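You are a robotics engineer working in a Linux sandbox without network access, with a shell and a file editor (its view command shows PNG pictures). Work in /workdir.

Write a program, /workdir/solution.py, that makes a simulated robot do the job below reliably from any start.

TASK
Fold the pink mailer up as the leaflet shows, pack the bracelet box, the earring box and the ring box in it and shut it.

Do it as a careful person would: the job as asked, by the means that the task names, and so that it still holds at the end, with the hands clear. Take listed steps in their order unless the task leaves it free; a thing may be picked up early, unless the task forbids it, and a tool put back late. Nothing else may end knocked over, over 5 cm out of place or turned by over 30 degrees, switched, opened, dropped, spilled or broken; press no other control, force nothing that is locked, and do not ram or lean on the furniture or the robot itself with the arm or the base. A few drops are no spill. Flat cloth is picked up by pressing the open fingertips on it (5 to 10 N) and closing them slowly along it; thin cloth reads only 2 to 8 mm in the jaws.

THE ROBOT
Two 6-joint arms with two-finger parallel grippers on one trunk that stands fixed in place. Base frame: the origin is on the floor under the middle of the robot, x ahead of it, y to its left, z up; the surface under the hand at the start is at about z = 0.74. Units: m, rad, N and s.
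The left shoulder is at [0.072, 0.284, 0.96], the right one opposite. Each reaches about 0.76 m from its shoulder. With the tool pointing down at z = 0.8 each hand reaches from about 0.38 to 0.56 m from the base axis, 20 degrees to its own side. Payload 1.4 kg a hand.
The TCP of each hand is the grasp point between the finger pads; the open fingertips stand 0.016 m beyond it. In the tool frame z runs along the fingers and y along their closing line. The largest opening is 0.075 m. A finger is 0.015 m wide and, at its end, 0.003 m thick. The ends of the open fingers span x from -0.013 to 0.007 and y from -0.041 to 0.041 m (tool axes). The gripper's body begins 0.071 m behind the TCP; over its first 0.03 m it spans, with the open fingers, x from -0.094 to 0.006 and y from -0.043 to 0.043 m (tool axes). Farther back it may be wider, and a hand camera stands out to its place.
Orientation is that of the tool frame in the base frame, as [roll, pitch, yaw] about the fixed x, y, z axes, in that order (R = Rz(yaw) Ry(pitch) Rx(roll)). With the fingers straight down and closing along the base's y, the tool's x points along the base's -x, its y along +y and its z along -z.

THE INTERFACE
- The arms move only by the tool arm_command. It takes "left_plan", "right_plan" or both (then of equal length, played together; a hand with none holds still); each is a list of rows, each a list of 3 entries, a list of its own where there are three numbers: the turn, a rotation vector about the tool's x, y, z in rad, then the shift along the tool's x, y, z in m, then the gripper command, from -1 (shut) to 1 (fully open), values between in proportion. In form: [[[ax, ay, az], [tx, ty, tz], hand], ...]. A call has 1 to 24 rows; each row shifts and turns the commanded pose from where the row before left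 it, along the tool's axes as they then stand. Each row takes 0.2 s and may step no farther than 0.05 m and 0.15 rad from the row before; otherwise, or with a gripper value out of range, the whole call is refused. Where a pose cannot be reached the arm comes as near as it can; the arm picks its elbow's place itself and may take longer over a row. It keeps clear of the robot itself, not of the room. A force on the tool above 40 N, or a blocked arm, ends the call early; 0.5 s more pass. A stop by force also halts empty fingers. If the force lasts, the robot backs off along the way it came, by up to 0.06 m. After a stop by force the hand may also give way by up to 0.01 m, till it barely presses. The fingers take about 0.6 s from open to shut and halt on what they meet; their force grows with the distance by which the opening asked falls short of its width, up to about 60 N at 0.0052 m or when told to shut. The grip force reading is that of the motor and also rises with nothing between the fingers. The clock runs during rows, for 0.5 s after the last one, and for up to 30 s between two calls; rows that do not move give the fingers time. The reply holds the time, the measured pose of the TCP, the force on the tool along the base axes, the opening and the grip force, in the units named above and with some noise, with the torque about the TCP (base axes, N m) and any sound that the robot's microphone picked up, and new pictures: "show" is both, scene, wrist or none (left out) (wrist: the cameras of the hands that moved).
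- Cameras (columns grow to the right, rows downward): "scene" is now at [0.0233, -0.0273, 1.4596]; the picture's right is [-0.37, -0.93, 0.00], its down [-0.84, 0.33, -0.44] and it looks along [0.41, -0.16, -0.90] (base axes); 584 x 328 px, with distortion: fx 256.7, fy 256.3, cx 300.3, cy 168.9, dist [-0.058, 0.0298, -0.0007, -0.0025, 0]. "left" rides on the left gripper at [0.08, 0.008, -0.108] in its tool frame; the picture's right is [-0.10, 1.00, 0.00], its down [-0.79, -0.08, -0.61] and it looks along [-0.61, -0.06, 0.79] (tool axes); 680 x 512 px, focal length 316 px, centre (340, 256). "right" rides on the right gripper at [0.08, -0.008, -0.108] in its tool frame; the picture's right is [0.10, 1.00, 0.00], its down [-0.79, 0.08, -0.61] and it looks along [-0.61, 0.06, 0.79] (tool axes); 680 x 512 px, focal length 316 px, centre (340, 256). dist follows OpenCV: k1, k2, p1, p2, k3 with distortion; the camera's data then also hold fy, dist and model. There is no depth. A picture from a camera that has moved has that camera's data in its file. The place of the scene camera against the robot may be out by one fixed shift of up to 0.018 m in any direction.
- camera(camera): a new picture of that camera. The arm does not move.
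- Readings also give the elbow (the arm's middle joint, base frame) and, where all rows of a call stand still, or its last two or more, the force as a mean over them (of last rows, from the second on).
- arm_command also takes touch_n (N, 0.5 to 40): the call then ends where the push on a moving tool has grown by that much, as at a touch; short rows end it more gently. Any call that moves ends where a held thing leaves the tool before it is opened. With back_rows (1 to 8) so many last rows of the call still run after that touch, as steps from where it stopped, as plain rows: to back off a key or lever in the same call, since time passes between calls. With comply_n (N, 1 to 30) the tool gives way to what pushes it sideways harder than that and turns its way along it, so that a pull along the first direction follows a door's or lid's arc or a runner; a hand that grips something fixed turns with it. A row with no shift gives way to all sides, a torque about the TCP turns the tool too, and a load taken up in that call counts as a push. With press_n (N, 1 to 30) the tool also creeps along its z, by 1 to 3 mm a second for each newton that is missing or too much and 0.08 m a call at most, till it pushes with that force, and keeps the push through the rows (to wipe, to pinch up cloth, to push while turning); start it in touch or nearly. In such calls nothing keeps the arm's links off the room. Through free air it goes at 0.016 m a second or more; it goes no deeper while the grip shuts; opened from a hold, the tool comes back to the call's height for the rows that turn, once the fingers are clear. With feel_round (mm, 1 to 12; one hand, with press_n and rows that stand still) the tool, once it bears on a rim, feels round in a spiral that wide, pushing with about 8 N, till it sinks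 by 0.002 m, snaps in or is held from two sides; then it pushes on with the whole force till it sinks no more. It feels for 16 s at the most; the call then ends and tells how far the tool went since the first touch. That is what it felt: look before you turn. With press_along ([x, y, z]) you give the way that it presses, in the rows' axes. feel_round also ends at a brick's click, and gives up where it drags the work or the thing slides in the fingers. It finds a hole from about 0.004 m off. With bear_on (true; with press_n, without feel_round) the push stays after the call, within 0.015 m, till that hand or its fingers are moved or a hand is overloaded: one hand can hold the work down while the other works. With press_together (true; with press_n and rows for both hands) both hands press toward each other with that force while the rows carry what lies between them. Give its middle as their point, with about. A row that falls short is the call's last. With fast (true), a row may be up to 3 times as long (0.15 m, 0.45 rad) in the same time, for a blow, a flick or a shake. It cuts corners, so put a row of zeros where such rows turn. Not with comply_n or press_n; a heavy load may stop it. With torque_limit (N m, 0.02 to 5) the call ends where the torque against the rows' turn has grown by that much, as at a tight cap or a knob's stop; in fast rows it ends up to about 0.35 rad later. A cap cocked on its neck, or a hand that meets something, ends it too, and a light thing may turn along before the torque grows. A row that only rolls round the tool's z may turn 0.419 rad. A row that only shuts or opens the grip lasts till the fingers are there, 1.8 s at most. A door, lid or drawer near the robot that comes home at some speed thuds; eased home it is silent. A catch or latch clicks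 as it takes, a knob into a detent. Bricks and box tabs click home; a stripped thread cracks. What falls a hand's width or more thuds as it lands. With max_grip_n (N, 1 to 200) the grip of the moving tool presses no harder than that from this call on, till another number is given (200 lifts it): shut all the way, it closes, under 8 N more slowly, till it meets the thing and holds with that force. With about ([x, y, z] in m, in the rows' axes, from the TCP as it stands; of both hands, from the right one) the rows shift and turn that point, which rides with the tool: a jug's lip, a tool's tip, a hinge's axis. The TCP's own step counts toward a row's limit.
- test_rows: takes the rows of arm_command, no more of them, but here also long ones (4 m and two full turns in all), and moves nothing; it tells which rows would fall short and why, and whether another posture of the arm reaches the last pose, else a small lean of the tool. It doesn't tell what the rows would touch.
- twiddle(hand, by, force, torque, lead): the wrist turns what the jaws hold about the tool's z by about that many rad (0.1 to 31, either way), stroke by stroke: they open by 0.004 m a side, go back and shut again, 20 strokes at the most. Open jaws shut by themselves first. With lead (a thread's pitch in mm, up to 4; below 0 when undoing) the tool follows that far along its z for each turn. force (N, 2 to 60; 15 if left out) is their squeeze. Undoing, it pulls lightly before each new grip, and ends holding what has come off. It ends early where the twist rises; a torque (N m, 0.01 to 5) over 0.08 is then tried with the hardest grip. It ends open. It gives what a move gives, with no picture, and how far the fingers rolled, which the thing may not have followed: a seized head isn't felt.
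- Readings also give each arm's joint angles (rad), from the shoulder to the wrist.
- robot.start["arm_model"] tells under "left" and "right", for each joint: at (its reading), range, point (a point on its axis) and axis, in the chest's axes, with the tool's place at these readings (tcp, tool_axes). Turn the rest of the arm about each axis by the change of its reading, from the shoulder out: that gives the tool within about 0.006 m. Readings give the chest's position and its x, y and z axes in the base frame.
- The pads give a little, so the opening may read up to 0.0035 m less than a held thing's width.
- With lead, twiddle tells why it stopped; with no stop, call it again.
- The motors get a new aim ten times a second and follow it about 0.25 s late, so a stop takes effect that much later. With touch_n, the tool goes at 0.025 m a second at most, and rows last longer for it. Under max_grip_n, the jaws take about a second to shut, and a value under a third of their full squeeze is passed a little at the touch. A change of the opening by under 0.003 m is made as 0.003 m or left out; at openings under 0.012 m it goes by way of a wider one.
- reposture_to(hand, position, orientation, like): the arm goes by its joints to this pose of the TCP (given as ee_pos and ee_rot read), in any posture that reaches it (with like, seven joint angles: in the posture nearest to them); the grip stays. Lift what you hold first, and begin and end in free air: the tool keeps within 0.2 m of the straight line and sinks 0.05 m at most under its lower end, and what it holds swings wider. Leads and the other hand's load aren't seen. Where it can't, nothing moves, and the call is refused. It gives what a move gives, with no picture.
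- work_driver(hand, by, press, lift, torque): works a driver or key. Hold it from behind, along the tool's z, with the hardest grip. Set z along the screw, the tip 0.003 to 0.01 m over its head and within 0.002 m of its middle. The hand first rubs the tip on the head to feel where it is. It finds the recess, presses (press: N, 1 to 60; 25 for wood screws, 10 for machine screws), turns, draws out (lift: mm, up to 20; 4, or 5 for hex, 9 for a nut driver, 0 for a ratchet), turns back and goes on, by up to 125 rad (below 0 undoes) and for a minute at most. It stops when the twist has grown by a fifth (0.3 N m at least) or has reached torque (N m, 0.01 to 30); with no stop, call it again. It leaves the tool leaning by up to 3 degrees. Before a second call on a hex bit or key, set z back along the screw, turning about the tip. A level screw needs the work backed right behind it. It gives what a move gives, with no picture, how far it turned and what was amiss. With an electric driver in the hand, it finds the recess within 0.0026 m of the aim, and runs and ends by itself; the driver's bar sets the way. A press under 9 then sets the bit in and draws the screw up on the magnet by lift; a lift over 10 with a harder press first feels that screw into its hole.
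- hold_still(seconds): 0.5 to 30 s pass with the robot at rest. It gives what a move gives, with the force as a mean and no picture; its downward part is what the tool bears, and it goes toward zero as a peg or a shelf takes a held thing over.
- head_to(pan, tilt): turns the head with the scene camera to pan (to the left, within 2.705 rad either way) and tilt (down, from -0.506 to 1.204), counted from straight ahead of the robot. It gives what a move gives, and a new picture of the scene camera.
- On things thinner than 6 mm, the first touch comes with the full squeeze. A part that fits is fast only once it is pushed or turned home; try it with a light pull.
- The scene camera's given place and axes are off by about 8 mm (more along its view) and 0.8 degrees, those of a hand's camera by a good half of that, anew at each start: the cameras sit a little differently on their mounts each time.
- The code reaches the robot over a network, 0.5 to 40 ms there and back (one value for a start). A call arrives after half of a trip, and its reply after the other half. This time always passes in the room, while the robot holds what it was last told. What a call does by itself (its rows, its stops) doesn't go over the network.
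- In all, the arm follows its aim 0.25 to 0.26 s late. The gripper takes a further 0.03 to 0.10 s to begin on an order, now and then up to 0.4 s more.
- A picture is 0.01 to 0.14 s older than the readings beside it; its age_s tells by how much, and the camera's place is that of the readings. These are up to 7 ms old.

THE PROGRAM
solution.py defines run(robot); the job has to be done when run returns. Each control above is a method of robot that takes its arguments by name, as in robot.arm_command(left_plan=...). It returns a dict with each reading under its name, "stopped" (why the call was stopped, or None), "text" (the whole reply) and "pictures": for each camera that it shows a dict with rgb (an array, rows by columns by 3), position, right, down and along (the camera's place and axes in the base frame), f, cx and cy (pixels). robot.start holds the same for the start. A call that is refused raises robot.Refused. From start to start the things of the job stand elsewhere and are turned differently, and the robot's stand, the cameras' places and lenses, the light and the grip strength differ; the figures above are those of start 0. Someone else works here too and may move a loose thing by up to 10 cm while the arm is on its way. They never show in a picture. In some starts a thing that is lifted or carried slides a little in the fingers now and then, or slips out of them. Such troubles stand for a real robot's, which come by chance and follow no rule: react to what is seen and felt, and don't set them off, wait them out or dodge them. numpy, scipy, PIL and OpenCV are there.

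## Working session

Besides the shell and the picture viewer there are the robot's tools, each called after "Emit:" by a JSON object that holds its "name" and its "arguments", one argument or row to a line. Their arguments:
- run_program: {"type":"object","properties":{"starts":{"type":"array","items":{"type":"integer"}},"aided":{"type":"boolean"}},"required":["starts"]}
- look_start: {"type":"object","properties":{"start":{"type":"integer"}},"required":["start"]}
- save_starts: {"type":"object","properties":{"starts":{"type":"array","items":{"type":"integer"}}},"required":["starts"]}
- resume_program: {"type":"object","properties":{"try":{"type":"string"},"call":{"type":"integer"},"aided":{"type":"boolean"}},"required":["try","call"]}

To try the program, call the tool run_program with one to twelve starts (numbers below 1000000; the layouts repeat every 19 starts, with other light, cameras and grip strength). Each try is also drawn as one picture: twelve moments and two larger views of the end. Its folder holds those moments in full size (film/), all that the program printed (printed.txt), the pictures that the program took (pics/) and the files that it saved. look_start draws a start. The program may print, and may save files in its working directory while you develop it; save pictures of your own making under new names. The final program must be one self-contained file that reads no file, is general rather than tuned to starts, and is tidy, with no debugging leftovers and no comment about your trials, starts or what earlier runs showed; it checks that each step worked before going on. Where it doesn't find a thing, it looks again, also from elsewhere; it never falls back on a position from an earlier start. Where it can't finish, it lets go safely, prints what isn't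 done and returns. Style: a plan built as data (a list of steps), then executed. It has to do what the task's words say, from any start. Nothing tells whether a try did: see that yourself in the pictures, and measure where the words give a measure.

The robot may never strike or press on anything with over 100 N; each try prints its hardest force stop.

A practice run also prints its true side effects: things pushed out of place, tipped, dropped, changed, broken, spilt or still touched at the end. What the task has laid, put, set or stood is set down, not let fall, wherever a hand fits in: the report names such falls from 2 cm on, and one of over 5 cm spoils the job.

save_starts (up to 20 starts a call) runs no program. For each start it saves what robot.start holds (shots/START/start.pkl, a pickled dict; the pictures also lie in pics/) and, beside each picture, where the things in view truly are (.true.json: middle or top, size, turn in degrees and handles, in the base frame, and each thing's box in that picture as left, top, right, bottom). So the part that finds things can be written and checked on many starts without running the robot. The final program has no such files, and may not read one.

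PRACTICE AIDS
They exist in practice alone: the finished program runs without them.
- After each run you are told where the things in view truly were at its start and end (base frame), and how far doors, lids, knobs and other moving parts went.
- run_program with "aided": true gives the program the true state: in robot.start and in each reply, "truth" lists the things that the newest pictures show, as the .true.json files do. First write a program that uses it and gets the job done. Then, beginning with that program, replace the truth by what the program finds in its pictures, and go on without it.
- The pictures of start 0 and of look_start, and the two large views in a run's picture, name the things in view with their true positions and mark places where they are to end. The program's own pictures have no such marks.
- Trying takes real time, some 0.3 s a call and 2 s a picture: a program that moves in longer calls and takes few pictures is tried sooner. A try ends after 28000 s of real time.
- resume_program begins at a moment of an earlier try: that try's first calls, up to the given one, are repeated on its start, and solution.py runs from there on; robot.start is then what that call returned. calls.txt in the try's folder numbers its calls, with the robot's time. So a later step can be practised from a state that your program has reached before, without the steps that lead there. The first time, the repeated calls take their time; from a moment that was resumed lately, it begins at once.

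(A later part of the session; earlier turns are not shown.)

```bash
cd /workdir/dev; ls -la; wc -l *.py; cat devlib.py
```

```text
total 440
drwxr-xr-x 2 agent agent  4096 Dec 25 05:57 .
drwxr-xr-x 8 agent agent  4096 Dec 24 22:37 ..
-rw-r--r-- 1 agent agent   806 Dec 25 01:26 ana.py
-rw-r--r-- 1 agent agent   955 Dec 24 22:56 arm1.py
-rw-r--r-- 1 agent agent  1732 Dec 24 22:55 arm2.py
-rw-r--r-- 1 agent agent  1129 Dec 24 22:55 arm3.py
-rw-r--r-- 1 agent agent  1626 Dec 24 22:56 arm4.py
-rw-r--r-- 1 agent agent   898 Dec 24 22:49 ba.py
-rw-r--r-- 1 agent agent  3715 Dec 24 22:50 ba2.py
-rw-r--r-- 1 agent agent 12566 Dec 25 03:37 core.py
-rw-r--r-- 1 agent agent   830 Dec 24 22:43 crop.py
-rw-r--r-- 1 agent agent 15168 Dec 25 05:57 devlib.py
-rwxr-xr-x 1 agent agent  2231 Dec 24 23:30 dry.py
-rw-r--r-- 1 agent agent  1022 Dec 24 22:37 e1.py
-rw-r--r-- 1 agent agent   789 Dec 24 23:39 e10.py
-rw-r--r-- 1 agent agent   852 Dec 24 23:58 e11.py
-rw-r--r-- 1 agent agent  1181 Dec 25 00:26 e12.py
-rw-r--r-- 1 agent agent   480 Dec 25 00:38 e13.py
-rw-r--r-- 1 agent agent  1470 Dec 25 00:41 e14.py
-rw-r--r-- 1 agent agent   657 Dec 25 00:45 e15.py
-rw-r--r-- 1 agent agent   743 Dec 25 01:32 e16.py
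-rw-r--r-- 1 agent agent  1440 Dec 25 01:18 e17.py
-rw-r--r-- 1 agent agent   692 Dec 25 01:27 e18.py
-rw-r--r-- 1 agent agent   435 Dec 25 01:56 e19.py
-rw-r--r-- 1 agent agent   771 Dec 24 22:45 e2.py
-rw-r--r-- 1 agent agent   542 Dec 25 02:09 e20.py
-rw-r--r-- 1 agent agent   436 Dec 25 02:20 e21.py
-rw-r--r-- 1 agent agent   506 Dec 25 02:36 e22.py
-rw-r--r-- 1 agent agent   538 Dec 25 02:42 e23.py
-rw-r--r-- 1 agent agent   556 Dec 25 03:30 e24.py
-rw-r--r-- 1 agent agent   196 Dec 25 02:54 e25.py
-rw-r--r-- 1 agent agent   523 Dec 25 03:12 e26.py
-rw-r--r-- 1 agent agent   813 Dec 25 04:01 e27.py
-rw-r--r-- 1 agent agent   680 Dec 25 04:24 e28.py
-rw-r--r-- 1 agent agent   856 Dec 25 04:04 e29.py
-rw-r--r-- 1 agent agent  3002 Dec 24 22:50 e3.py
-rw-r--r-- 1 agent agent   762 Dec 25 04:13 e30.py
-rw-r--r-- 1 agent agent  1395 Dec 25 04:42 e31.py
-rw-r--r-- 1 agent agent   990 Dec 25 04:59 e32.py
-rw-r--r-- 1 agent agent   561 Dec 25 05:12 e33.py
-rw-r--r-- 1 agent agent   552 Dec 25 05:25 e34.py
-rw-r--r-- 1 agent agent   584 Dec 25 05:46 e35.py
-rw-r--r-- 1 agent agent   793 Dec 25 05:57 e36.py
-rw-r--r-- 1 agent agent   821 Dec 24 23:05 e4.py
-rw-r--r-- 1 agent agent   842 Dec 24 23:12 e5.py
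-rw-r--r-- 1 agent agent   357 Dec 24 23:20 e6.py
-rw-r--r-- 1 agent agent  1078 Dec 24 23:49 e7.py
-rw-r--r-- 1 agent agent  1163 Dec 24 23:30 e8.py
-rw-r--r-- 1 agent agent   814 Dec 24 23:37 e9.py
-rwxr-xr-x 1 agent agent   158 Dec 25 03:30 f2
-rwxr-xr-x 1 agent agent   186 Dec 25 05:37 f3
-rwxr-xr-x 1 agent agent   120 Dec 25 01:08 flt
-rw-r--r-- 1 agent agent 11471 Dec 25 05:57 folds.py
-rw-r--r-- 1 agent agent  8756 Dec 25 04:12 folds_old1.py
-rw-r--r-- 1 agent agent  8213 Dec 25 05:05 folds_old2.py
-rw-r--r-- 1 agent agent 11460 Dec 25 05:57 folds_old3.py
-rw-r--r-- 1 agent agent   597 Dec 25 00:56 g1.py
-rw-r--r-- 1 agent agent   864 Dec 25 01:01 g2.py
-rw-r--r-- 1 agent agent   678 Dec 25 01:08 g3.py
-rw-r--r-- 1 agent agent   728 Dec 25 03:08 g4.py
-rw-r--r-- 1 agent agent  4215 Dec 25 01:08 geo.py
-rw-r--r-- 1 agent agent  1193 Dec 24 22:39 geo1.py
-rw-r--r-- 1 agent agent  1314 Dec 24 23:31 handpic.py
-rw-r--r-- 1 agent agent  1594 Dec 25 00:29 keep.py
-rw-r--r-- 1 agent agent  2381 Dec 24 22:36 kin.py
-rw-r--r-- 1 agent agent    94 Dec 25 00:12 l1.py
-rw-r--r-- 1 agent agent   279 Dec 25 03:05 l10.py
-rw-r--r-- 1 agent agent   427 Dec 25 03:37 l11.py
-rw-r--r-- 1 agent agent   466 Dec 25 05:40 l12.py
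-rw-r--r-- 1 agent agent  1807 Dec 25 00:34 l2.py
-rw-r--r-- 1 agent agent   192 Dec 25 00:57 l3.py
-rw-r--r-- 1 agent agent   191 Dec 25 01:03 l4.py
-rw-r--r-- 1 agent agent   315 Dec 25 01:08 l5.py
-rw-r--r-- 1 agent agent   387 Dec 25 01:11 l6.py
-rw-r--r-- 1 agent agent   244 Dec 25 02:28 l7.py
-rw-r--r-- 1 agent agent   278 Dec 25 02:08 l8.py
-rw-r--r-- 1 agent agent   465 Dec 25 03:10 l9.py
-rw-r--r-- 1 agent agent  3311 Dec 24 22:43 lib0.py
-rwxr-xr-x 1 agent agent   720 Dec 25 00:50 loc.py
-rwxr-xr-x 1 agent agent  1150 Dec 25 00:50 mk.py
-rwxr-xr-x 1 agent agent   104 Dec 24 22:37 mk.sh
-rw-r--r-- 1 agent agent   808 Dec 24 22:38 mont.py
-rw-r--r-- 1 agent agent  2322 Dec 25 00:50 panels.py
-rw-r--r-- 1 agent agent   662 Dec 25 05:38 reach.py
-rw-r--r-- 1 agent agent  1365 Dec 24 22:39 rect.py
-rw-r--r-- 1 agent agent 14013 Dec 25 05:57 sim.py
-rw-r--r-- 1 agent agent  1241 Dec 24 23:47 stiff.py
-rw-r--r-- 1 agent agent  1486 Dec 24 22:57 tip1.py
-rw-r--r-- 1 agent agent   798 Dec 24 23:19 tops.py
-rw-r--r-- 1 agent agent   542 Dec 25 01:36 tr.py
-rw-r--r-- 1 agent agent  5472 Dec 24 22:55 vis0.py
    17 ana.py
    14 arm1.py
    29 arm2.py
    10 arm3.py
    28 arm4.py
    22 ba.py
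    59 ba2.py
   291 core.py
    17 crop.py
   224 devlib.py
    39 dry.py
    16 e1.py
    12 e10.py
    18 e11.py
    20 e12.py
     7 e13.py
    19 e14.py
     9 e15.py
    13 e16.py
    25 e17.py
    13 e18.py
     9 e19.py
    15 e2.py
     8 e20.py
     9 e21.py
     7 e22.py
     8 e23.py
     5 e24.py
     3 e25.py
     7 e26.py
    13 e27.py
     8 e28.py
    14 e29.py
    13 e3.py
    11 e30.py
    23 e31.py
    14 e32.py
     6 e33.py
     6 e34.py
     6 e35.py
     9 e36.py
    13 e4.py
    14 e5.py
     8 e6.py
    17 e7.py
    20 e8.py
    13 e9.py
   189 folds.py
   145 folds_old1.py
   143 folds_old2.py
   187 folds_old3.py
    11 g1.py
    15 g2.py
    11 g3.py
    13 g4.py
    60 geo.py
    24 geo1.py
    21 handpic.py
    24 keep.py
    48 kin.py
     3 l1.py
     3 l10.py
     6 l11.py
     6 l12.py
    23 l2.py
     4 l3.py
     4 l4.py
     5 l5.py
     4 l6.py
     4 l7.py
     5 l8.py
     7 l9.py
    62 lib0.py
    16 loc.py
    13 mk.py
    16 mont.py
    39 panels.py
    11 reach.py
    19 rect.py
   154 sim.py
    21 stiff.py
    21 tip1.py
    14 tops.py
     9 tr.py
    89 vis0.py
  2630 total

# ================= development harness
import re, pickle, base64, sys, time
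np.set_printoptions(precision=1,suppress=True,linewidth=200)
LOG=[]
STD=('time_s','_ee_','_wrist_force','_torque','_width','_grip_force','_joint angles','_elbow','chest','head pan','joints allow','still pressing','stops so far','mean force')
def extra(o): return ' | '.join(l[:130] for l in o['text'].split('\n') if not any(s in l.split(':')[0] for s in STD))
SHORT={'left':'L','right':'R','front':'f','back':'b','ear':'e','wall':'','outer':'o','inner':'i','top':'t','lid':'lid','wing':'w','tuck':'tuck','flap':''}
def angles(o):
    T=o.get('truth',[])
    return ' '.join(sorted('%s=%.0f'%(''.join(SHORT[w] for w in t['name'].split()[2:]).replace('lidw','w'),t['now']) for t in T if 'now' in t and abs(t['now'])>1.5))+''.join(' M%.0f,%.0f,%.0f %.0f t%.0f'%(*(1e3*np.array(t['centre'])),t['yaw']+90,t['tilt']) for t in T if t['name']=='pink mailer')
KP={'left inner wall':(0,191.1),'right inner wall':(0,-191.1),'left wall top':(0,157.8),'right wall top':(0,-157.8),'left front ear':(-85.6,114.9),'right front ear':(-85.6,-114.9),'left back ear':(85.6,114.9),'right back ear':(85.6,-114.9),'front wall':(-86.5,0),'back wall':(87.3,0),'left outer wall':(0,124),'right outer wall':(0,-124)}
def true_mailer(o):
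    d={t['name']:t for t in o['truth']}
    if 'pink mailer' not in d: return None
    m=d['pink mailer'];A=[0];B=[complex(*m['centre'][:2])*1e3]
    for k,v in {'left outer wall':93.3j,'right outer wall':-93.3j,'front wall':-56.6,'back wall':56.6}.items():
        if 'pink mailer '+k in d: A.append(v);B.append(complex(*d['pink mailer '+k]['pivot'][:2])*1e3)
    a=np.array(A,complex);b=np.array(B);r=((b-b.mean())*(a-a.mean()).conj()).sum()+2e4*np.exp(1j*np.radians(m['yaw']+90));r/=abs(r);c=b.mean()-r*a.mean()
    return on_table(c.real,c.imag,np.degrees(np.angle(r)))
def attitude(rot):
    axis=np.cross(-UP,rot[:,2]);lean=unit(axis)*np.degrees(np.arctan2(np.linalg.norm(axis),-rot[2,2]));x=exp_rot(-lean)@rot[:,0]
    return vec(*lean[:2],np.degrees(np.arctan2(-x[1],-x[0])))
def from_attitude(a): return exp_rot(vec(*a[:2],0))@rz(a[2])@DOWN
class Rig:
    def __init__(s,robot):
        s.robot=robot; s.mailer=on_table(0,0,0); s.quiet=False; s.tips={}; s.aims={}; s.angle={}
        s.L,s.R=s.arms=[Arm(k,robot.start) for k in('left','right')] if STATE is None else pickle.loads(base64.b64decode(STATE))[0]
        s.local=robot.start.get('local')
        if s.local: s.mailer=true_mailer(robot.start)
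        if STATE is not None:
            s.mailer=pickle.loads(base64.b64decode(STATE))[1]
            for a in s.arms: a.take(robot.start)
    def call(s,name,after=None,**kw):
        o=getattr(s.robot,name)(**kw)
        if 'left_ee_pos' in o:
            for a in s.arms: a.take(o)
        if after: after(o)
        s.angle.update({t['name'][12:]:t['now'] for t in o.get('truth',[]) if 'now' in t and o.get('pictures')})
        d={k:v for k,v in o.items() if k not in('pictures','arm_model')}
        d['cams']={c:{a:b for a,b in p.items() if a!='rgb'} for c,p in o.get('pictures',{}).items()}
        LOG.append(d); s.save(); return o
    def save(s):
        if s.local: return
        LOG[-1]['state']=[{k:(dict(at=v.at,rot=v.rot) if isinstance(v,Pose) else v) for k,v in a.__dict__.items()} for a in s.arms],dict(at=s.mailer.at,rot=s.mailer.rot)
        pickle.dump(LOG,open('log.pkl','wb'))
    def poses(s,ways,step,twist):
        """way: list of (point in mailer frame, rot in mailer frame, tool point, opening, force)"""
        out={a:[] for a in ways};Q={a:a.joints for a in ways};OP={a:a.opening for a in ways}
        for a in ways: s.aims.setdefault(a,(a.corrected(a.told,a.joints),np.zeros(3)))
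        for j in range(max(map(len,ways.values()))):
            seg={};n=1
            for arm,way in ways.items():
                w=way[j] if j<len(way) else None
                if w is None: continue
                cur,f0=s.aims[arm];p,rot,tp,o2=w[:4]; f=s.mailer.rot@np.array(w[4],float) if len(w)>4 else np.zeros(3); tp=np.array(tp,float); OP[arm]=OP[arm] if o2 is None else o2
                rot=cur.rot if rot is None else s.mailer.rot@rot
                p0=cur@tp; p=p0 if p is None else s.mailer@p; a=attitude(rot)-attitude(cur.rot);seg[arm]=cur,f0,f,tp,p0,p,a
                n=int(max(n,np.ceil((np.linalg.norm(p-p0)+np.radians(np.linalg.norm(a))*np.linalg.norm(tp))/step-1e-3),np.ceil((np.linalg.norm(a))/twist-1e-3),np.ceil(np.linalg.norm(f-f0)/6)))
            for arm in ways:
                if arm not in seg: out[arm]+=[(out[arm][-1][0] if out[arm] else arm.told,OP[arm])]*n;continue
                cur,f0,f,tp,p0,p,a=seg[arm]
                for i in range(1,n+1):
                    R=from_attitude(attitude(cur.rot)+a*i/n); g=Pose(p0+(p-p0)*i/n-R@tp,R)
                    q,e=arm.solve(g,Q[arm]);Q[arm]=q
                    if e>1: print('   IK miss',arm.side,round(e),q,j);assert e<25
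                    _,P,A=arm.chain(q);dq=np.degrees(np.cross(A,(g@tp-P)/1e3)@(f0+(f-f0)*i/n)/KJ)
                    out[arm].append((arm.chain(q+dq)[0],OP[arm]))
                s.aims[arm]=g,f; s.tips[arm]=(tp,s.mailer.inverse()@p)
        return out
    def move(s,ways,step=30,twist=7,show=None,tag='',**kw):
        P=s.poses(ways,step,twist);aims={a:s.aims[a] for a in ways};n=len(next(iter(P.values())))
        nxt=0
        while nxt<n:
            i=nxt;nxt=i+24;args=dict(kw)
            for a in P:
                rows=[]
                for pose,op in P[a][i:i+24]:
                    d=a.told.inverse()@pose; rows.append([np.radians(log_rot(d.rot)).tolist(),(d.at/1e3).tolist(),float(op/37.5-1)]); a.told,a.opening=pose,op
                args[a.side+'_plan']=rows
                if 'press_n' in kw: args['press_along']=(a.told.rot.T@kw.get('press_along',-UP)).tolist()
            if show and i+24>=n: args['show']=show
            def after(o):
                for a in s.arms:
                    if o['stopped']: a.told=a.read; s.aims.pop(a,None); a.stale=True; s.stops=getattr(s,'stops',0)+1
            o=s.call('arm_command',after,**args); ex=extra(o)
            if not s.quiet and (i+24>=n or o['stopped']) or ex:
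                line='%d %s'%(len(LOG)+BASE,tag)
                for a in P:
                    tp,goal=s.tips.get(a,(vec(0,0,16),0)); at=s.mailer.inverse()@(a.pose@tp)
                    I=lambda v:','.join('%d'%round(x) for x in v);line+=' %s(%s) e(%s) F(%s) w%.0f'%(a.side[0],I(at),I(at-goal),I(s.mailer.rot.T@a.force),a.width)
                print(line,angles(o) if 'show' in args or s.local else '',ex,s.local.contacts() if s.local else '')
            if o['stopped'] and 'held thing left' in ex and not kw.get('carrying'):
                nxt=min(n-1,i+int(re.search(r'in row (\d+)',ex).group(1))-1);s.aims.update(aims);s.stops_=getattr(s,'stops_',0)+1
                if s.stops_<40: continue
            if o['stopped'] or 'out of reach' in ex:
                if 'out of reach' in ex and not s.local: raise Trouble('short')
                break
        return o
    def resync(s,*arms):
        for a in arms:
            a.told=a.read;a.stale=False;s.aims.pop(a,None);t=time.time()
            o=s.call('reposture_to',hand=a.side,position=(a.told.at/1e3).tolist(),orientation=Rotation.from_matrix(a.told.rot).as_euler('xyz').tolist(),like=np.insert(np.radians(a.joints),2,0).tolist())
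    def go(s,arm,*way,**kw): return s.move({arm:way},**kw)
    def track(s):
        o=s.robot.reply() if s.local else s.look()
        if true_mailer(o): s.mailer=true_mailer(o)
        s.angle.update({t['name'][12:]:t['now'] for t in o['truth'] if 'now' in t})
    def look(s,cam='scene',track=True):
        o=s.call('camera',camera=cam); print(len(LOG)+BASE,'look',angles(o))
        if track and 'dry' not in o and true_mailer(o): s.mailer=true_mailer(o); s.save()
        return o
    def calibrate(s):
        s.mailer=true_mailer(s.robot.start); s.quiet=True
        blank=s.mailer; c=blank@(40,0,0); s.mailer=on_table(min(c[0],380),c[1]/3,0)
        park=lambda a:((-120,a.sign*380,240),DOWN,TIP,75)
        s.move({a:[park(a)] for a in s.arms})
        for a in s.arms:
            g=a.sign;sights=[]
            for p,tilt,lean,roll in [((0,60,150),0,0,0),((20,120,110),40,-10,0),((-40,60,130),10,-25,-70),((-10,30,130),0,0,-30),((-20,60,120),25,-5,70),((-30,80,100),30,-30,10)]:
                o=s.go(a,(vec(*p)*(1,g,1),ry(lean)@rx(-g*tilt)@rz(g*roll)@DOWN,TIP,75),None,show='wrist')
                if 'dry' in o: continue
                v=View(o['pictures'][a.side]); f=camera_from_blank(v,blank.inverse()@a.camera(a.pose))
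                if f is None: print('no fit');continue
                sights.append((v,a.read,a.joints,a.width,*f,find_fingertips(v,v.project(fingertips(a.width),a.mount))))
                r=a.calibrate(sights,blank)
            print(a.side,'cal',len(sights) and round(r,2),a.errors)
            s.go(a,park(a))
        s.mailer=blank; s.quiet=False; s.save()
TIP=vec(0,0,16)
def finger(side,w,x=0): return vec(x,side*w/2,16)
def park(g,*arms): g.move({a:[(g.mailer.inverse()@vec(250,a.sign*380,960),g.mailer.rot.T@DOWN,TIP,75)] for a in arms},step=40)
def bye(g): g.robot.head_to(pan=2.5,tilt=0)
def press(g,spots,N,tag='press'):
    """spots: arm -> (point, rot, tool point, opening); lowers each till it bears N; gives the depths"""
    at=lambda d:{a:[(vec(*w[0])-d[a]*UP,*w[1:]),None,None] for a,w in spots.items()}
    q=g.quiet;g.quiet=True
    g.move(at({a:-6 for a in spots}),step=20);free={a:a.force[2] for a in spots};depth={a:N/3-1 for a in spots}
    for i in range(5):
        g.move(at(depth),step=4);F={a:a.force[2]-free[a] for a in spots}
        off=[a for a in spots if not N-2.5<F[a]<N+4]
        if not off: break
        for a in off: depth[a]+=np.clip((N-F[a])/3,-3,3)
    g.quiet=q;print(len(LOG)+BASE,tag,i,*['%s d%.1f F%.0f z%.1f'%(a.side[0],depth[a],F[a],(g.mailer.inverse()@(a.pose@spots[a][2]))[2]-spots[a][0][2]) for a in spots])
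    return depth
def tip_at(g,a,tp=TIP): return g.mailer.inverse()@(a.pose@tp)
STAGES,TWIST,PN=((14,8),(44,14)),4,17
def pinch(g,arm,c,u,T0,r,phi=42,a=5,grip=8,show=None,N=18,lean=-1.2):
    u=vec(*u,0);c=vec(*c,3)-a*u;B=int(np.sign(T0[:,1]@u));k=np.cross(u,UP)
    T=lambda phi: turn(k,phi)@T0
    w=min(75,r+a+6);A=lambda w: finger(-B,w);up=-T0[:,2];c=c+6*abs(T0[2,0])*UP;c0=c
    def say(tag):
        p,q=tip_at(g,arm,finger(-B,arm.width))-c0,tip_at(g,arm,finger(B,arm.width))-c0
        print('  ',len(LOG)+BASE,tag,'A %.1f z%.1f B %.1f z%.1f w-r %.1f F %.0f %.0f'%(p@u-a,p[2],q@u-a-r,q[2],arm.width-r,g.mailer.rot.T@arm.force@u,arm.force[2]),'tq %.2f'%(g.mailer.rot@k@LOG[-1].get(arm.side+'_torque',vec(0,0,0))),'grip %.0f'%LOG[-1][arm.side+'_grip_force'])
    g.go(arm,(c+40*up,T(lean),A(w),w),tag='above')
    c=c-UP*press(g,{arm:(c,T(lean),A(w),w)},N)[arm];say('press')
    if show: g.go(arm,None,show=show)
    g.go(arm,(c,None,A(w),0),tag='shut',max_grip_n=grip);g.go(arm,None,None,None);say('shut')
    ok=arm.width>r-1
    if ok:
        c=c+u*(w-r-a)/2;w=r+a
        g.go(arm,(c,T(4),A(w),0),twist=.45,tag='ease',max_grip_n=grip);say('ease')
        for f,F in STAGES:
            g.go(arm,(c-f/20*UP,T(f),A(w),0),twist=TWIST,tag='roll',show=show,max_grip_n=F);say('roll %d %s'%(f,angles(LOG[-1]).split('M')[0] if show else ''))
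            if arm.width<r-6: phi=f;break
    else: phi=0
    global PINCHED;PINCHED=phi>20
    g.go(arm,(c,None,A(w),75),None,None,(c+12*UP,None,A(w),75),(c+35*up,T(phi/3),A(w),75),(c+60*up,T(0),A(w),75),tag='off',max_grip_n=200)
def grasp_side(g,P,show=None):
    s=P.sign;n=P.side;i0=g.angle.get(n+' inner wall',16);R=aim(s,180,90,50);low=min(finger(1,30),finger(-1,30),key=lambda f:(R@f)[2])
    p=vec(0,arc((0,s*161),(0,s),57.8,i0)[1],7);at=unfold({n+' outer wall':2,n+' wall top':6,n+' inner wall':32})[n+' inner wall']@(0,s*200,1.5)
    g.go(P,(p+(0,s*25,50),R,low,30),(p+(0,s*12,0),R,low,30),tag='at')
    g.go(P,(p-(0,s*7,0),R,low,30),(at,R,TIP,30),step=8,tag='in')
    g.go(P,(at,R,TIP,0),None,max_grip_n=40,tag='grip',show=show);g.grasp=P,at,R,p,low
def carry(g,M1,show=None):
    P,at,R,p,low=g.grasp;M0=g.mailer;D=M0.change_to(M1);k=int(np.ceil(np.linalg.norm(D[:3])/15+np.linalg.norm(D[3:])/4))
    g.go(P,*[(q@at,q.rot@R,TIP,0) for q in(M0.inverse()@M0.nudged(D*i/k) for i in range(1,k+1))],tag='carry',show=show);g.mailer=M1
def release_side(g):
    P,at,R,p,low=g.grasp;s=P.sign
    g.go(P,(at,R,TIP,30),(p-(0,s*5,0),R,low,30),(p+(0,s*14,0),R,low,30),(p+(0,s*25,60),R,low,30),max_grip_n=200,step=12,tag='off')

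def face(c,u,roll,r,th,w,down=0,pitch=0,off=0):
    u=vec(*u,0);c=vec(*c,1.5-down);k=np.cross(u,UP);d=turn(k,th)@u
    return (c+r*d+off*np.cross(k,d),turn(k,th-90)@rz(roll)@ry(-pitch)@DOWN,TIP,w)
def now(o,name):
    return next((t['now'] for t in o.get('truth',[]) if t['name']=='pink mailer '+name),None)
KJ=vec(100,250,100,20,17,10)
def load(g,a):
    """force at the tool point from the joints' lag, mailer axes"""
    q=a.joints.copy()
    for _ in range(6):
        b,P,A=a.chain(q);q=q+np.linalg.solve(np.r_[np.radians(np.cross(A,b.at-P)).T,A.T],b.change_to(a.told))
    b,P,A=a.chain(a.joints);J=np.cross(A,(b@g.tips[a][0]-P)/1e3);tau=KJ*np.radians(q-a.joints);W=1/vec(1,2,1.5,.2,.15,.1)
    return g.mailer.rot.T@np.linalg.lstsq(J*W[:,None],tau*W,rcond=None)[0]
def aim(s,cam,az,tilt):
    """hand of side s: camera toward azimuth cam, then leaning by tilt toward azimuth az (90 = outward, 180 = to the robot)"""
    return turn(rz(s*az)@vec(0,1,0),tilt)@rz(s*cam-180)@DOWN
def arc(c,u,r,a,off=0):
    u=vec(*u,0);a=np.radians(a)
    return vec(*c,1.5)+r*(np.cos(a)*u+np.sin(a)*UP)+off*(np.sin(a)*u-np.cos(a)*UP)
def ip(a,*pairs): return float(np.interp(a,pairs[::2],pairs[1::2]))

def nrm(u,a,F,radial=0):
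    """force along the panel's normal at fold angle a, plus some toward the crease"""
    u=vec(*u,0);a=np.radians(a);return F*(np.cos(a)*UP-np.sin(a)*u)-radial*(np.cos(a)*u+np.sin(a)*UP)
def moment(a,length,rest=0):
    peak=max(a,rest/.58+10.5);return .11*length*(10.5+.075*(peak-10.5))*np.clip((a-rest)/(peak-rest),0,1)

def against(name,angles,point,rot,force=(0,0,0),opening=0,finger_side=0):
    """a fingertip against the outer face of a panel, at a point of the flat blank"""
    P=unfold(angles)[name];n=rot.T@P.rot[:,2]
    tip=finger(finger_side,opening+3) if finger_side else TIP
    return (P@(*point,-6*abs(n[0])-(1.5 if finger_side else 3)*abs(n[1])),rot,tip,opening,P.rot@np.array(force,float))
def hold(g,H,x,y,T,N=12,brace=(0,0)):
    up=-T[:,2];p=vec(x,y,3+6*abs(T[2,0])+3*abs(T[2,1]));q=g.quiet;g.quiet=True
    g.go(H,(p+80*up,T,TIP,0),(p+10*up+6*UP,T,TIP,0),(p+4*UP,T,TIP,0),(p+UP,T,TIP,0,(0,0,-5)),None);g.quiet=q
    bear(g,H,N,brace);g.held=(H,p,T)
def bear(g,H,N,brace=(0,0),rows=9):
    _,P,A=H.chain(H.joints);J=np.cross(A,(H.pose@TIP-P)/1e3);f=g.mailer.rot@vec(*brace,-1)
    d=unit(unit(J.T@(J@f/KJ))+FF*unit(f))
    g.go(H,*[None]*rows,press_n=float(N*d@f),press_along=d,bear_on=True,tag='hold')
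FF=1
def unhold(g):
    H,p,T=g.held;g.held=None;q=g.quiet;g.quiet=True;g.go(H,(p+18*UP,T,TIP,0),(p+15*UP-35*T[:,2],T,TIP,0),(p+65*UP-35*T[:,2],T,TIP,0));g.resync(H);g.quiet=q
```

```bash
cd /workdir/dev; cat folds.py
```

```text
SHOW='both'
def sweep(g,P,T,stops,by=10,tag='to',step=10):
    last=stops[0]
    for top in stops[1:]:
        n=max(1,round(abs(top-last)/by));W=[T(a) for a in np.linspace(last,top,n+1)[1:]];ways={P:W}
        g.move(ways,step=step,tag='%s%d'%(tag,top),show=SHOW);last=top

BT=135
def dwell(g,t=9):
    g.call('hold_still',seconds=t)
    if not g.quiet: g.look(track=False)
def under_lid(g,P,deep):
    s=P.sign;S=aim(s,180,90,54)
    g.go(P,((182,s*160,70),S,TIP,0),((182,s*145,5),S,TIP,0),((182,s*112,5),S,TIP,0),tag='under',step=20)
    g.go(P,((181,s*110,22),aim(s,180,90,68),TIP,0),((180,s*100,34),aim(s,180,90,80),TIP,0),((179,s*deep,36),None,TIP,0),step=8,tag='in',show=SHOW)
def front_crease(g,P,H):
    s=P.sign
    hold(g,H,-92,s*-40,aim(-s,90,90,35),15)
    under_lid(g,P,75)
    def A(a):
        U={'front wall':a,'back wall':a/8,'lid':a/30};W=unfold(U)['front wall'].inverse();R=aim(s,180,90,80)
        return (W@against('lid',U,(180,s*ip(a,9,75,30,65)),W.rot.T@R)[0],R,TIP,0)
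    sweep(g,P,A,(9,58),4,'A',15);sweep(g,P,A,(58,9),6,'A',25)
    g.go(P,((180,s*100,22),aim(s,180,90,68),TIP,0),((182,s*150,20),None,TIP,0),tag='out');unhold(g)
def back_fold(g,P,H):
    s=P.sign
    hold(g,H,-12,s*-15,aim(-s,90,132,34),17)
    under_lid(g,P,62)
    def T(a,f=1):
        r=ip(a,20,125,60,75,130,64)
        return against('back wall',{'back wall':a},(56.6+r,s*62),aim(s,180,ip(a,30,90,90,85,130,90),ip(a,30,80,60,72)),(0,0,f*(.6+moment(a,180)/r)))
    sweep(g,P,T,(18,50,90,BT),7,'to');dwell(g);sweep(g,P,lambda a:T(a,0),(BT,70),15,'back',20)
    g.go(P,(T(70)[0]+(10,s*100,0),None,TIP,0),tag='out');unhold(g)
def wing_pinch(g,P):
    pinch(g,P,(184,P.sign*81.7),(0,P.sign),aim(P.sign,180,180,10),51.6,show=SHOW)
def front_fold(g,P,H):
    s=P.sign;Y=s*FY;a0=g.angle.get('front wall',22)
    hold(g,H,FX,-s*HY,aim(-s,*HA),17)
    def T(a,f=1):
        F=f*moment(a,180,a0)/ip(a,60,60,85,48);R=aim(s,PC,ip(a,20,160,90,135),ip(a,20,22,90,40))
        p,_,_,_,n=against('front wall',{'front wall':a},(-56.6-48,Y),R,(0,0,F));k=ip(a,20,1,80,0)
        edge=arc((-56.6,Y),(-1,0),60,a)+(0,0,-min(15,60*np.sin(np.radians(a))-5))
        return (p+k*(edge-p),R,TIP,0,n+(f*ip(a,20,1,40,2.5,100,1.5),0,0))
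    p,S=T(a0)[:2]
    g.go(P,(p+(-12,0,90),S,TIP,0),(p+(-12,0,0),S,TIP,0),tag='at',show=SHOW)
    sweep(g,P,T,(a0-8,45,90,FT),8);dwell(g);sweep(g,P,lambda a:T(a,0),(FT,68),15,'back',20)
    g.go(P,(T(68)[0]+(-15,s*30,60),None,TIP,0),tag='out')
FX,FY,FT,HY,HA,PC=12,32,148,22,(120,100,32),90
def ear_fold(g,P,H,end,top=163):
    s=P.sign;e=1 if end=='back' else -1;wall=end+' wall';ear='%s %s ear'%(P.side,end);w0=g.angle[wall];b0=g.angle.get(ear,0)
    def T(b,f=1):
        r=ip(b,0,42,60,41);F=f*moment(b,55,b0)/r;w=w0+ip(b,0,3,40,14,90,8)*(90-w0)/22
        R=aim(s,ip(b,0,255,60,240),ip(b,0,105,100,120,160,130),40) if e>0 else aim(s,265,ip(b,0,60,80,85),40)
        return against(ear,{wall:w,ear:b},(e*(56.6+ip(b,0,24,60,18,160,12)),s*(89.8+r)),R,(0,0,F))
    p,S=T(b0-25)[:2]
    g.go(P,(p+(0,s*50,50),S,TIP,0),(p+(0,s*25,2),S,TIP,0),(p+(0,0,2),S,TIP,0),tag='at',show=SHOW)
    sweep(g,P,T,(b0-25,45,90,top),12);dwell(g);sweep(g,P,lambda b:T(b,0),(top,75),20,'back',20)
    g.go(P,(T(75)[0]+(0,s*50,70),None,TIP,0),tag='out',show=SHOW)
def side_pinch(g,P):
    s=P.sign;pinch(g,P,(0,s*161),(0,s),aim(s,180,180,0),57.8,show=SHOW)
PT=10
def ear_press(g,H):
    s=H.sign;R=aim(s,264,90,40);b0=g.angle['back wall'];ear=H.side+' back ear'
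    def T(w,lift=0,N=0,pull=0):
        p=unfold({'back wall':w,ear:86})[ear]@(112,s*(89.8+ED),1.5)
        return (vec(p[0],s*(74-N*.4),p[2]+4+lift),R,TIP,0,(-pull,0,-N))
    g.go(H,T(b0,70),T(b0,8),tag='over',show=SHOW)
    g.go(H,T(b0),T(b0,0,10),T(80,0,10,1),T(88,0,10,1),None,step=4,tag='load',show=SHOW)
    g.pressed=T;bear(g,H,10,rows=3)
ED=25
def ear_release(g,H):
    T=g.pressed;g.go(H,T(86,0,2),T(82,5),T(82,20),T(82,80),tag='rel',show=SHOW);g.resync(H)
EW=89
def ready(g,*arms,show=None):
    g.move({a:[((-10,a.sign*200,130),None,TIP,None),((-10,a.sign*215,150),aim(a.sign,180,90,25),TIP,None)] for a in arms},step=40,show=show)
    g.resync(*[a for a in arms if getattr(a,'stale',0)])
def ear_turn(g,P,H,top=145):
    s=P.sign;ear=P.side+' front ear';w0=g.angle['front wall'];R0=np.array([(0,-s,0),(0,0,-s),(1,0,0)],float).T
    def T(b,w,op=0,lift=0,f=0):
        U=unfold({'front wall':w,ear:b})[ear]
        return (U@(-56.6-30-lift,s*(89.8+26),1.5),U.rot@R0,TIP,op)
    hold(g,H,0,-s*132,aim(-s,100,95,20),10)
    g.go(P,T(18,w0+1,44,70),T(18,w0+1,44,0),tag='over',show=SHOW)
    g.go(P,T(18,w0+1,0),None,None,max_grip_n=30,tag='grip',show=SHOW)
    g.go(P,T(60,85),T(100,85),T(top,85),step=10,tag='turn',show=SHOW);dwell(g)
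    g.go(P,T(110,86),T(88,86),step=10,tag='back',show=SHOW)
    g.go(P,T(88,86,24),None,None,T(88,86,24,60),max_grip_n=200,tag='off',show=SHOW)
EN=14


PALM=vec(6,0,-62)
def side_path(g,P):
    s=P.sign;n=P.side;i0=g.angle.get(n+' inner wall',15)
    def T(a):
        """a: direction of the inner wall, 0 flat, 270 home"""
        o=ip(a,i0,0,60,30,105,60,150,88,170,90);t=ip(a,i0,0,60,7,105,12,150,20,170,24);A={n+' outer wall':o,n+' wall top':t,n+' inner wall':a-o-t}
        lean=ip(a,30,54,100,45,150,25,200,18,240,3);R=turn((1,0,0),-s*lean)@ry(-ip(a,30,0,150,25,215,48))@DOWN
        rho=ip(a,30,50,100,44);F=ip(a,i0,0,60,1.5,170,2);X=ip(a,100,-6,200,20)
        at=lambda w:against(n+' inner wall',A,(X,s*(161+rho)),R,(0,0,F),w,-s)
        return at(min(ip(a,70,0,140,75),max(0,(96.3+ip(a,170,16,200,3)-abs(at(0)[0][1]))/np.cos(np.radians(lean))-3) if a>150 else 99))
    return T,i0
def side_raise(g,P,H):
    s=P.sign;T,i0=side_path(g,P);hold(g,H,-5,-s*35,aim(-s,100,95,27),10)
    S=T(i0)[1];p=vec(-6,s*224,5)
    g.go(P,(p+(0,s*10,60),S,TIP,0),(p,S,TIP,0),(p-(0,s*14,0),S,TIP,0,(0,-s,0)),step=15,tag='at',show=SHOW)
    sweep(g,P,T,(i0+5,105,170),8)
def side_close(g,P,release=None):
    s=P.sign;T,_=side_path(g,P);sweep(g,P,T,(174,236),6,step=5)
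    Q=ry(-48)@DOWN;at=lambda z:vec(-38,s*89.5,z)
    g.go(P,(at(71),Q,PALM,None),(at(71),Q,PALM,0),None,None,None,max_grip_n=30,tag='squeeze',show=SHOW)
    if release: release()
    for attempt in range(3):
        g.go(P,(at(71),Q,PALM,15),None,(at(66),Q,PALM,15),None,tag='fork')
        g.go(P,(at(66),Q,PALM,0),None,None,None,None,max_grip_n=9,tag='close',show=SHOW)
        for F in(14,22,28,33,37):
            o=g.go(P,(at(64),Q,PALM,0,(0,0,-F)),None,tag='F%d'%F,show=SHOW)
            if 'click' in o['text'] or o['stopped'] or P.force[2]>31: break
        g.go(P,(at(69),Q,PALM,0))
        if 'click' in o['text']: break
    g.go(P,(at(69),Q,PALM,50),None,None,(at(150),Q,PALM,50),tag='up',max_grip_n=200,show=SHOW)
    if 'click' not in o['text']: raise Trouble('no click')


def in_plane(s,gamma,cam):
    """tool axes in a panel's flat frame: fingers in its plane, gamma from the lid's length toward side s; cam +1 outward, -1 inward"""
    a=np.radians(gamma);z=-vec(np.cos(a),s*np.sin(a),0);x=cam*vec(-np.sin(a),s*np.cos(a),0)
    return np.c_[x,np.cross(z,x),z]
def lid_frame(name,lid,**kw):
    return unfold({'back wall':90,'lid':lid,name:kw.get('a',lid)})[name]
WG,WL,WR,LU=72,55,24,-6
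def wing_grip(P,lid,a,op=0,out=0,r=None):
    s=P.sign;U=lid_frame(P.side+' lid wing',lid,a=a);R=in_plane(s,WG,1)
    return (U@(vec(117.5+WL,s*(81.7+(WR if r is None else r)),1.5)-out*R[:,2]),U.rot@R,TIP,op)
TB,TW=125,9
def tuck_crease(g,P,H):
    s=P.sign;l0=g.angle.get('lid',-16);a0=g.angle.get(H.side+' lid wing',0)
    def T(b,w=0,f=1,off=0):
        U=lid_frame('lid',LU);lean=ip(b,0,12,100,0);R=ry(-lean)@U.rot@in_plane(s,ip(b,0,45,100,30),1);side=int(np.sign((U.rot.T@R)[2,1]));W=lid_frame('tuck flap',LU,a=b)
        r=ip(b,0,40,TB,35);p=W@(227.4+r,s*5,-1-3*np.sin(np.radians(np.clip(b,0,180)))-3*(b<30))
        return (p+off,R,finger(side,w),w,W.rot[:,2]*f*moment(b,154)/r)
    g.move({P:[T(0,0,0,(35,s*130,30)),T(0,0,0,(35,s*20,0))],H:[wing_grip(H,l0,a0,50,70),wing_grip(H,l0,0,50,r=-14)]},tag='at',show=SHOW)
    g.go(H,wing_grip(H,l0,0,r=-14),None,wing_grip(H,LU,0,r=-14),tag='grip',max_grip_n=200,show=SHOW)
    g.go(P,*[T(b,ip(b,20,0,80,58)) for b in np.linspace(-12,TB,12)],step=10,tag='fold',show=SHOW)
    p,R,*_=T(TB);mid=lambda w,up=0:(lid_frame('lid',LU)@(227.4-24+up,s*5,w/2),R,TIP,w)
    g.go(P,mid(40),mid(20),mid(TW),None,step=4,tag='staple',show=SHOW);dwell(g)
    g.go(P,mid(50),mid(50,50),(mid(50,50)[0]+(0,s*130,0),R,TIP,50),tag='back',show=SHOW)
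SG,SL,LD,WI,WW=62,70,48,28,19
def staple(P,lid,w=WW,out=0,down=0):
    s=P.sign;U=lid_frame('lid',lid);R=in_plane(s,SG,-1);side=-int(np.sign(R[2,1]))
    return (U@(117.5+SL,s*(81.7-WI+out),-max(0,w-WW)/2),U.rot@R,finger(side,w),w,(0,0,-down))
def wing_fold(g,P,lid,top=125):
    s=P.sign;a0=g.angle.get(P.side+' lid wing',0);ear=P.side+' lid wing'
    def T(a,w=0,f=1,off=0):
        U=lid_frame('lid',lid);R=in_plane(s,SG,-1);side=int(np.sign(R[2,1]));W=lid_frame(ear,lid,a=a);r=ip(a,0,38,top,35)
        p=W@(117.5+ip(a,60,60,top,SL),s*(81.7+r),-1-3*np.sin(np.radians(np.clip(a,0,180)))-4*(a<30))
        return (p+off,U.rot@R,finger(side,w),w,W.rot[:,2]*f*moment(a,100,a0)/r)
    g.go(P,T(0,0,0,(30,s*70,10)),T(0,0,0,(30,s*5,0)),tag='at',show=SHOW)
    g.go(P,*[T(a,ip(a,20,0,80,58)) for a in np.linspace(-10,top,12)],step=10,tag='fold',show=SHOW)
    g.go(P,staple(P,lid,38,3),staple(P,lid),None,step=4,tag='staple',max_grip_n=200,show=SHOW);dwell(g)
def unstaple(P,lid): return [staple(P,lid,36),staple(P,lid,44,35),staple(P,lid,44,80)]
def wall_grip(g,P):
    s=P.sign;Q=aim(s,180,170,42);at=vec(-30,s*90,40);up=-Q[:,2]
    g.go(P,(at+(0,s*90,0)+70*up,Q,TIP,30),(at+60*up,Q,TIP,30),(at,Q,TIP,30),(at,Q,TIP,0,(0,0,-3)),None,max_grip_n=25,tag='wall',show=SHOW)
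    return lambda:g.go(P,(at,Q,TIP,30),(at+60*up,Q,TIP,30),(at+(0,s*90,0)+70*up,Q,TIP,30),max_grip_n=200,tag='off')
def lid_lower(g,P,l0):
    g.go(P,*[staple(P,f,down=4) for f in np.linspace(l0,LD,8)],step=12,tag='down',show=SHOW)
TR,TE,HL=33,118,60
def lid_shut(g,P,H):
    """H presses the lid, P tucks the flap"""
    s=P.sign;b0=g.angle.get('tuck flap',95)
    def D(lid,F=4,up=0,out=0):
        p,R,_,_,n=against('lid',{'back wall':90,'lid':lid},(117.5+HL,-s*8),aim(-s,150,85,35),(0,0,F))
        return (p+(0,-s*out,up),R,TIP,0,n+(0,0,-F/3))
    def T(lid,b,f=1,off=0):
        p,R,_,_,n=against('tuck flap',{'back wall':90,'lid':lid,'tuck flap':b},(227.4+TR,s*2),aim(s,100,135,40),(0,0,f*moment(b,154,b0)/TR))
        return (p+off,R,TIP,0,n)
    g.go(H,D(LD,0,55,110),D(LD,0,25),D(LD,0),D(LD),step=20,tag='top',show=SHOW)
    g.go(P,*unstaple(P,LD),T(LD,b0,0,(-25,s*100,30)),T(LD,b0,0,(-22,0,12)),step=20,tag='flap',show=SHOW)
    g.move({P:[T(LD+2+2*k,b0-15+(TE-b0+15)*k) for k in np.linspace(0,1,6)],H:[D(LD+2*k) for k in np.linspace(0,1,6)]},step=8,tag='fold',show=SHOW)
    for ls in((58,),(63,68,73)):
        g.move({P:[T(l,ip(l,60,TE,75,TE-12)) for l in ls],H:[D(l-2) for l in ls]},step=6,tag='enter',show=SHOW)
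    g.go(P,T(73,TE-12,0,(-20,0,5)),T(73,TE-12,0,(-20,s*130,40)),tag='away',show=SHOW)
    g.go(H,D(80),D(86),D(90,7),None,step=6,tag='shut',show=SHOW)
    g.go(H,D(90,13),None,step=6,tag='press',show=SHOW);dwell(g)
    g.go(H,D(90,0,5),D(90,0,60,30),tag='up',show=SHOW)
def drag(g,P,M1):
    s=P.sign;Q=aim(s,180,180,28);at=vec(-12,s*90,38);up=-Q[:,2]
    g.go(P,(at+70*up,Q,TIP,40),(at,Q,TIP,40),(at,Q,TIP,0),None,max_grip_n=25,tag='grip');g.grasp=P,at,Q,0,0;carry(g,M1)
    g.go(P,(at,Q,TIP,40),(at+70*up,Q,TIP,40),max_grip_n=200,tag='off')
```

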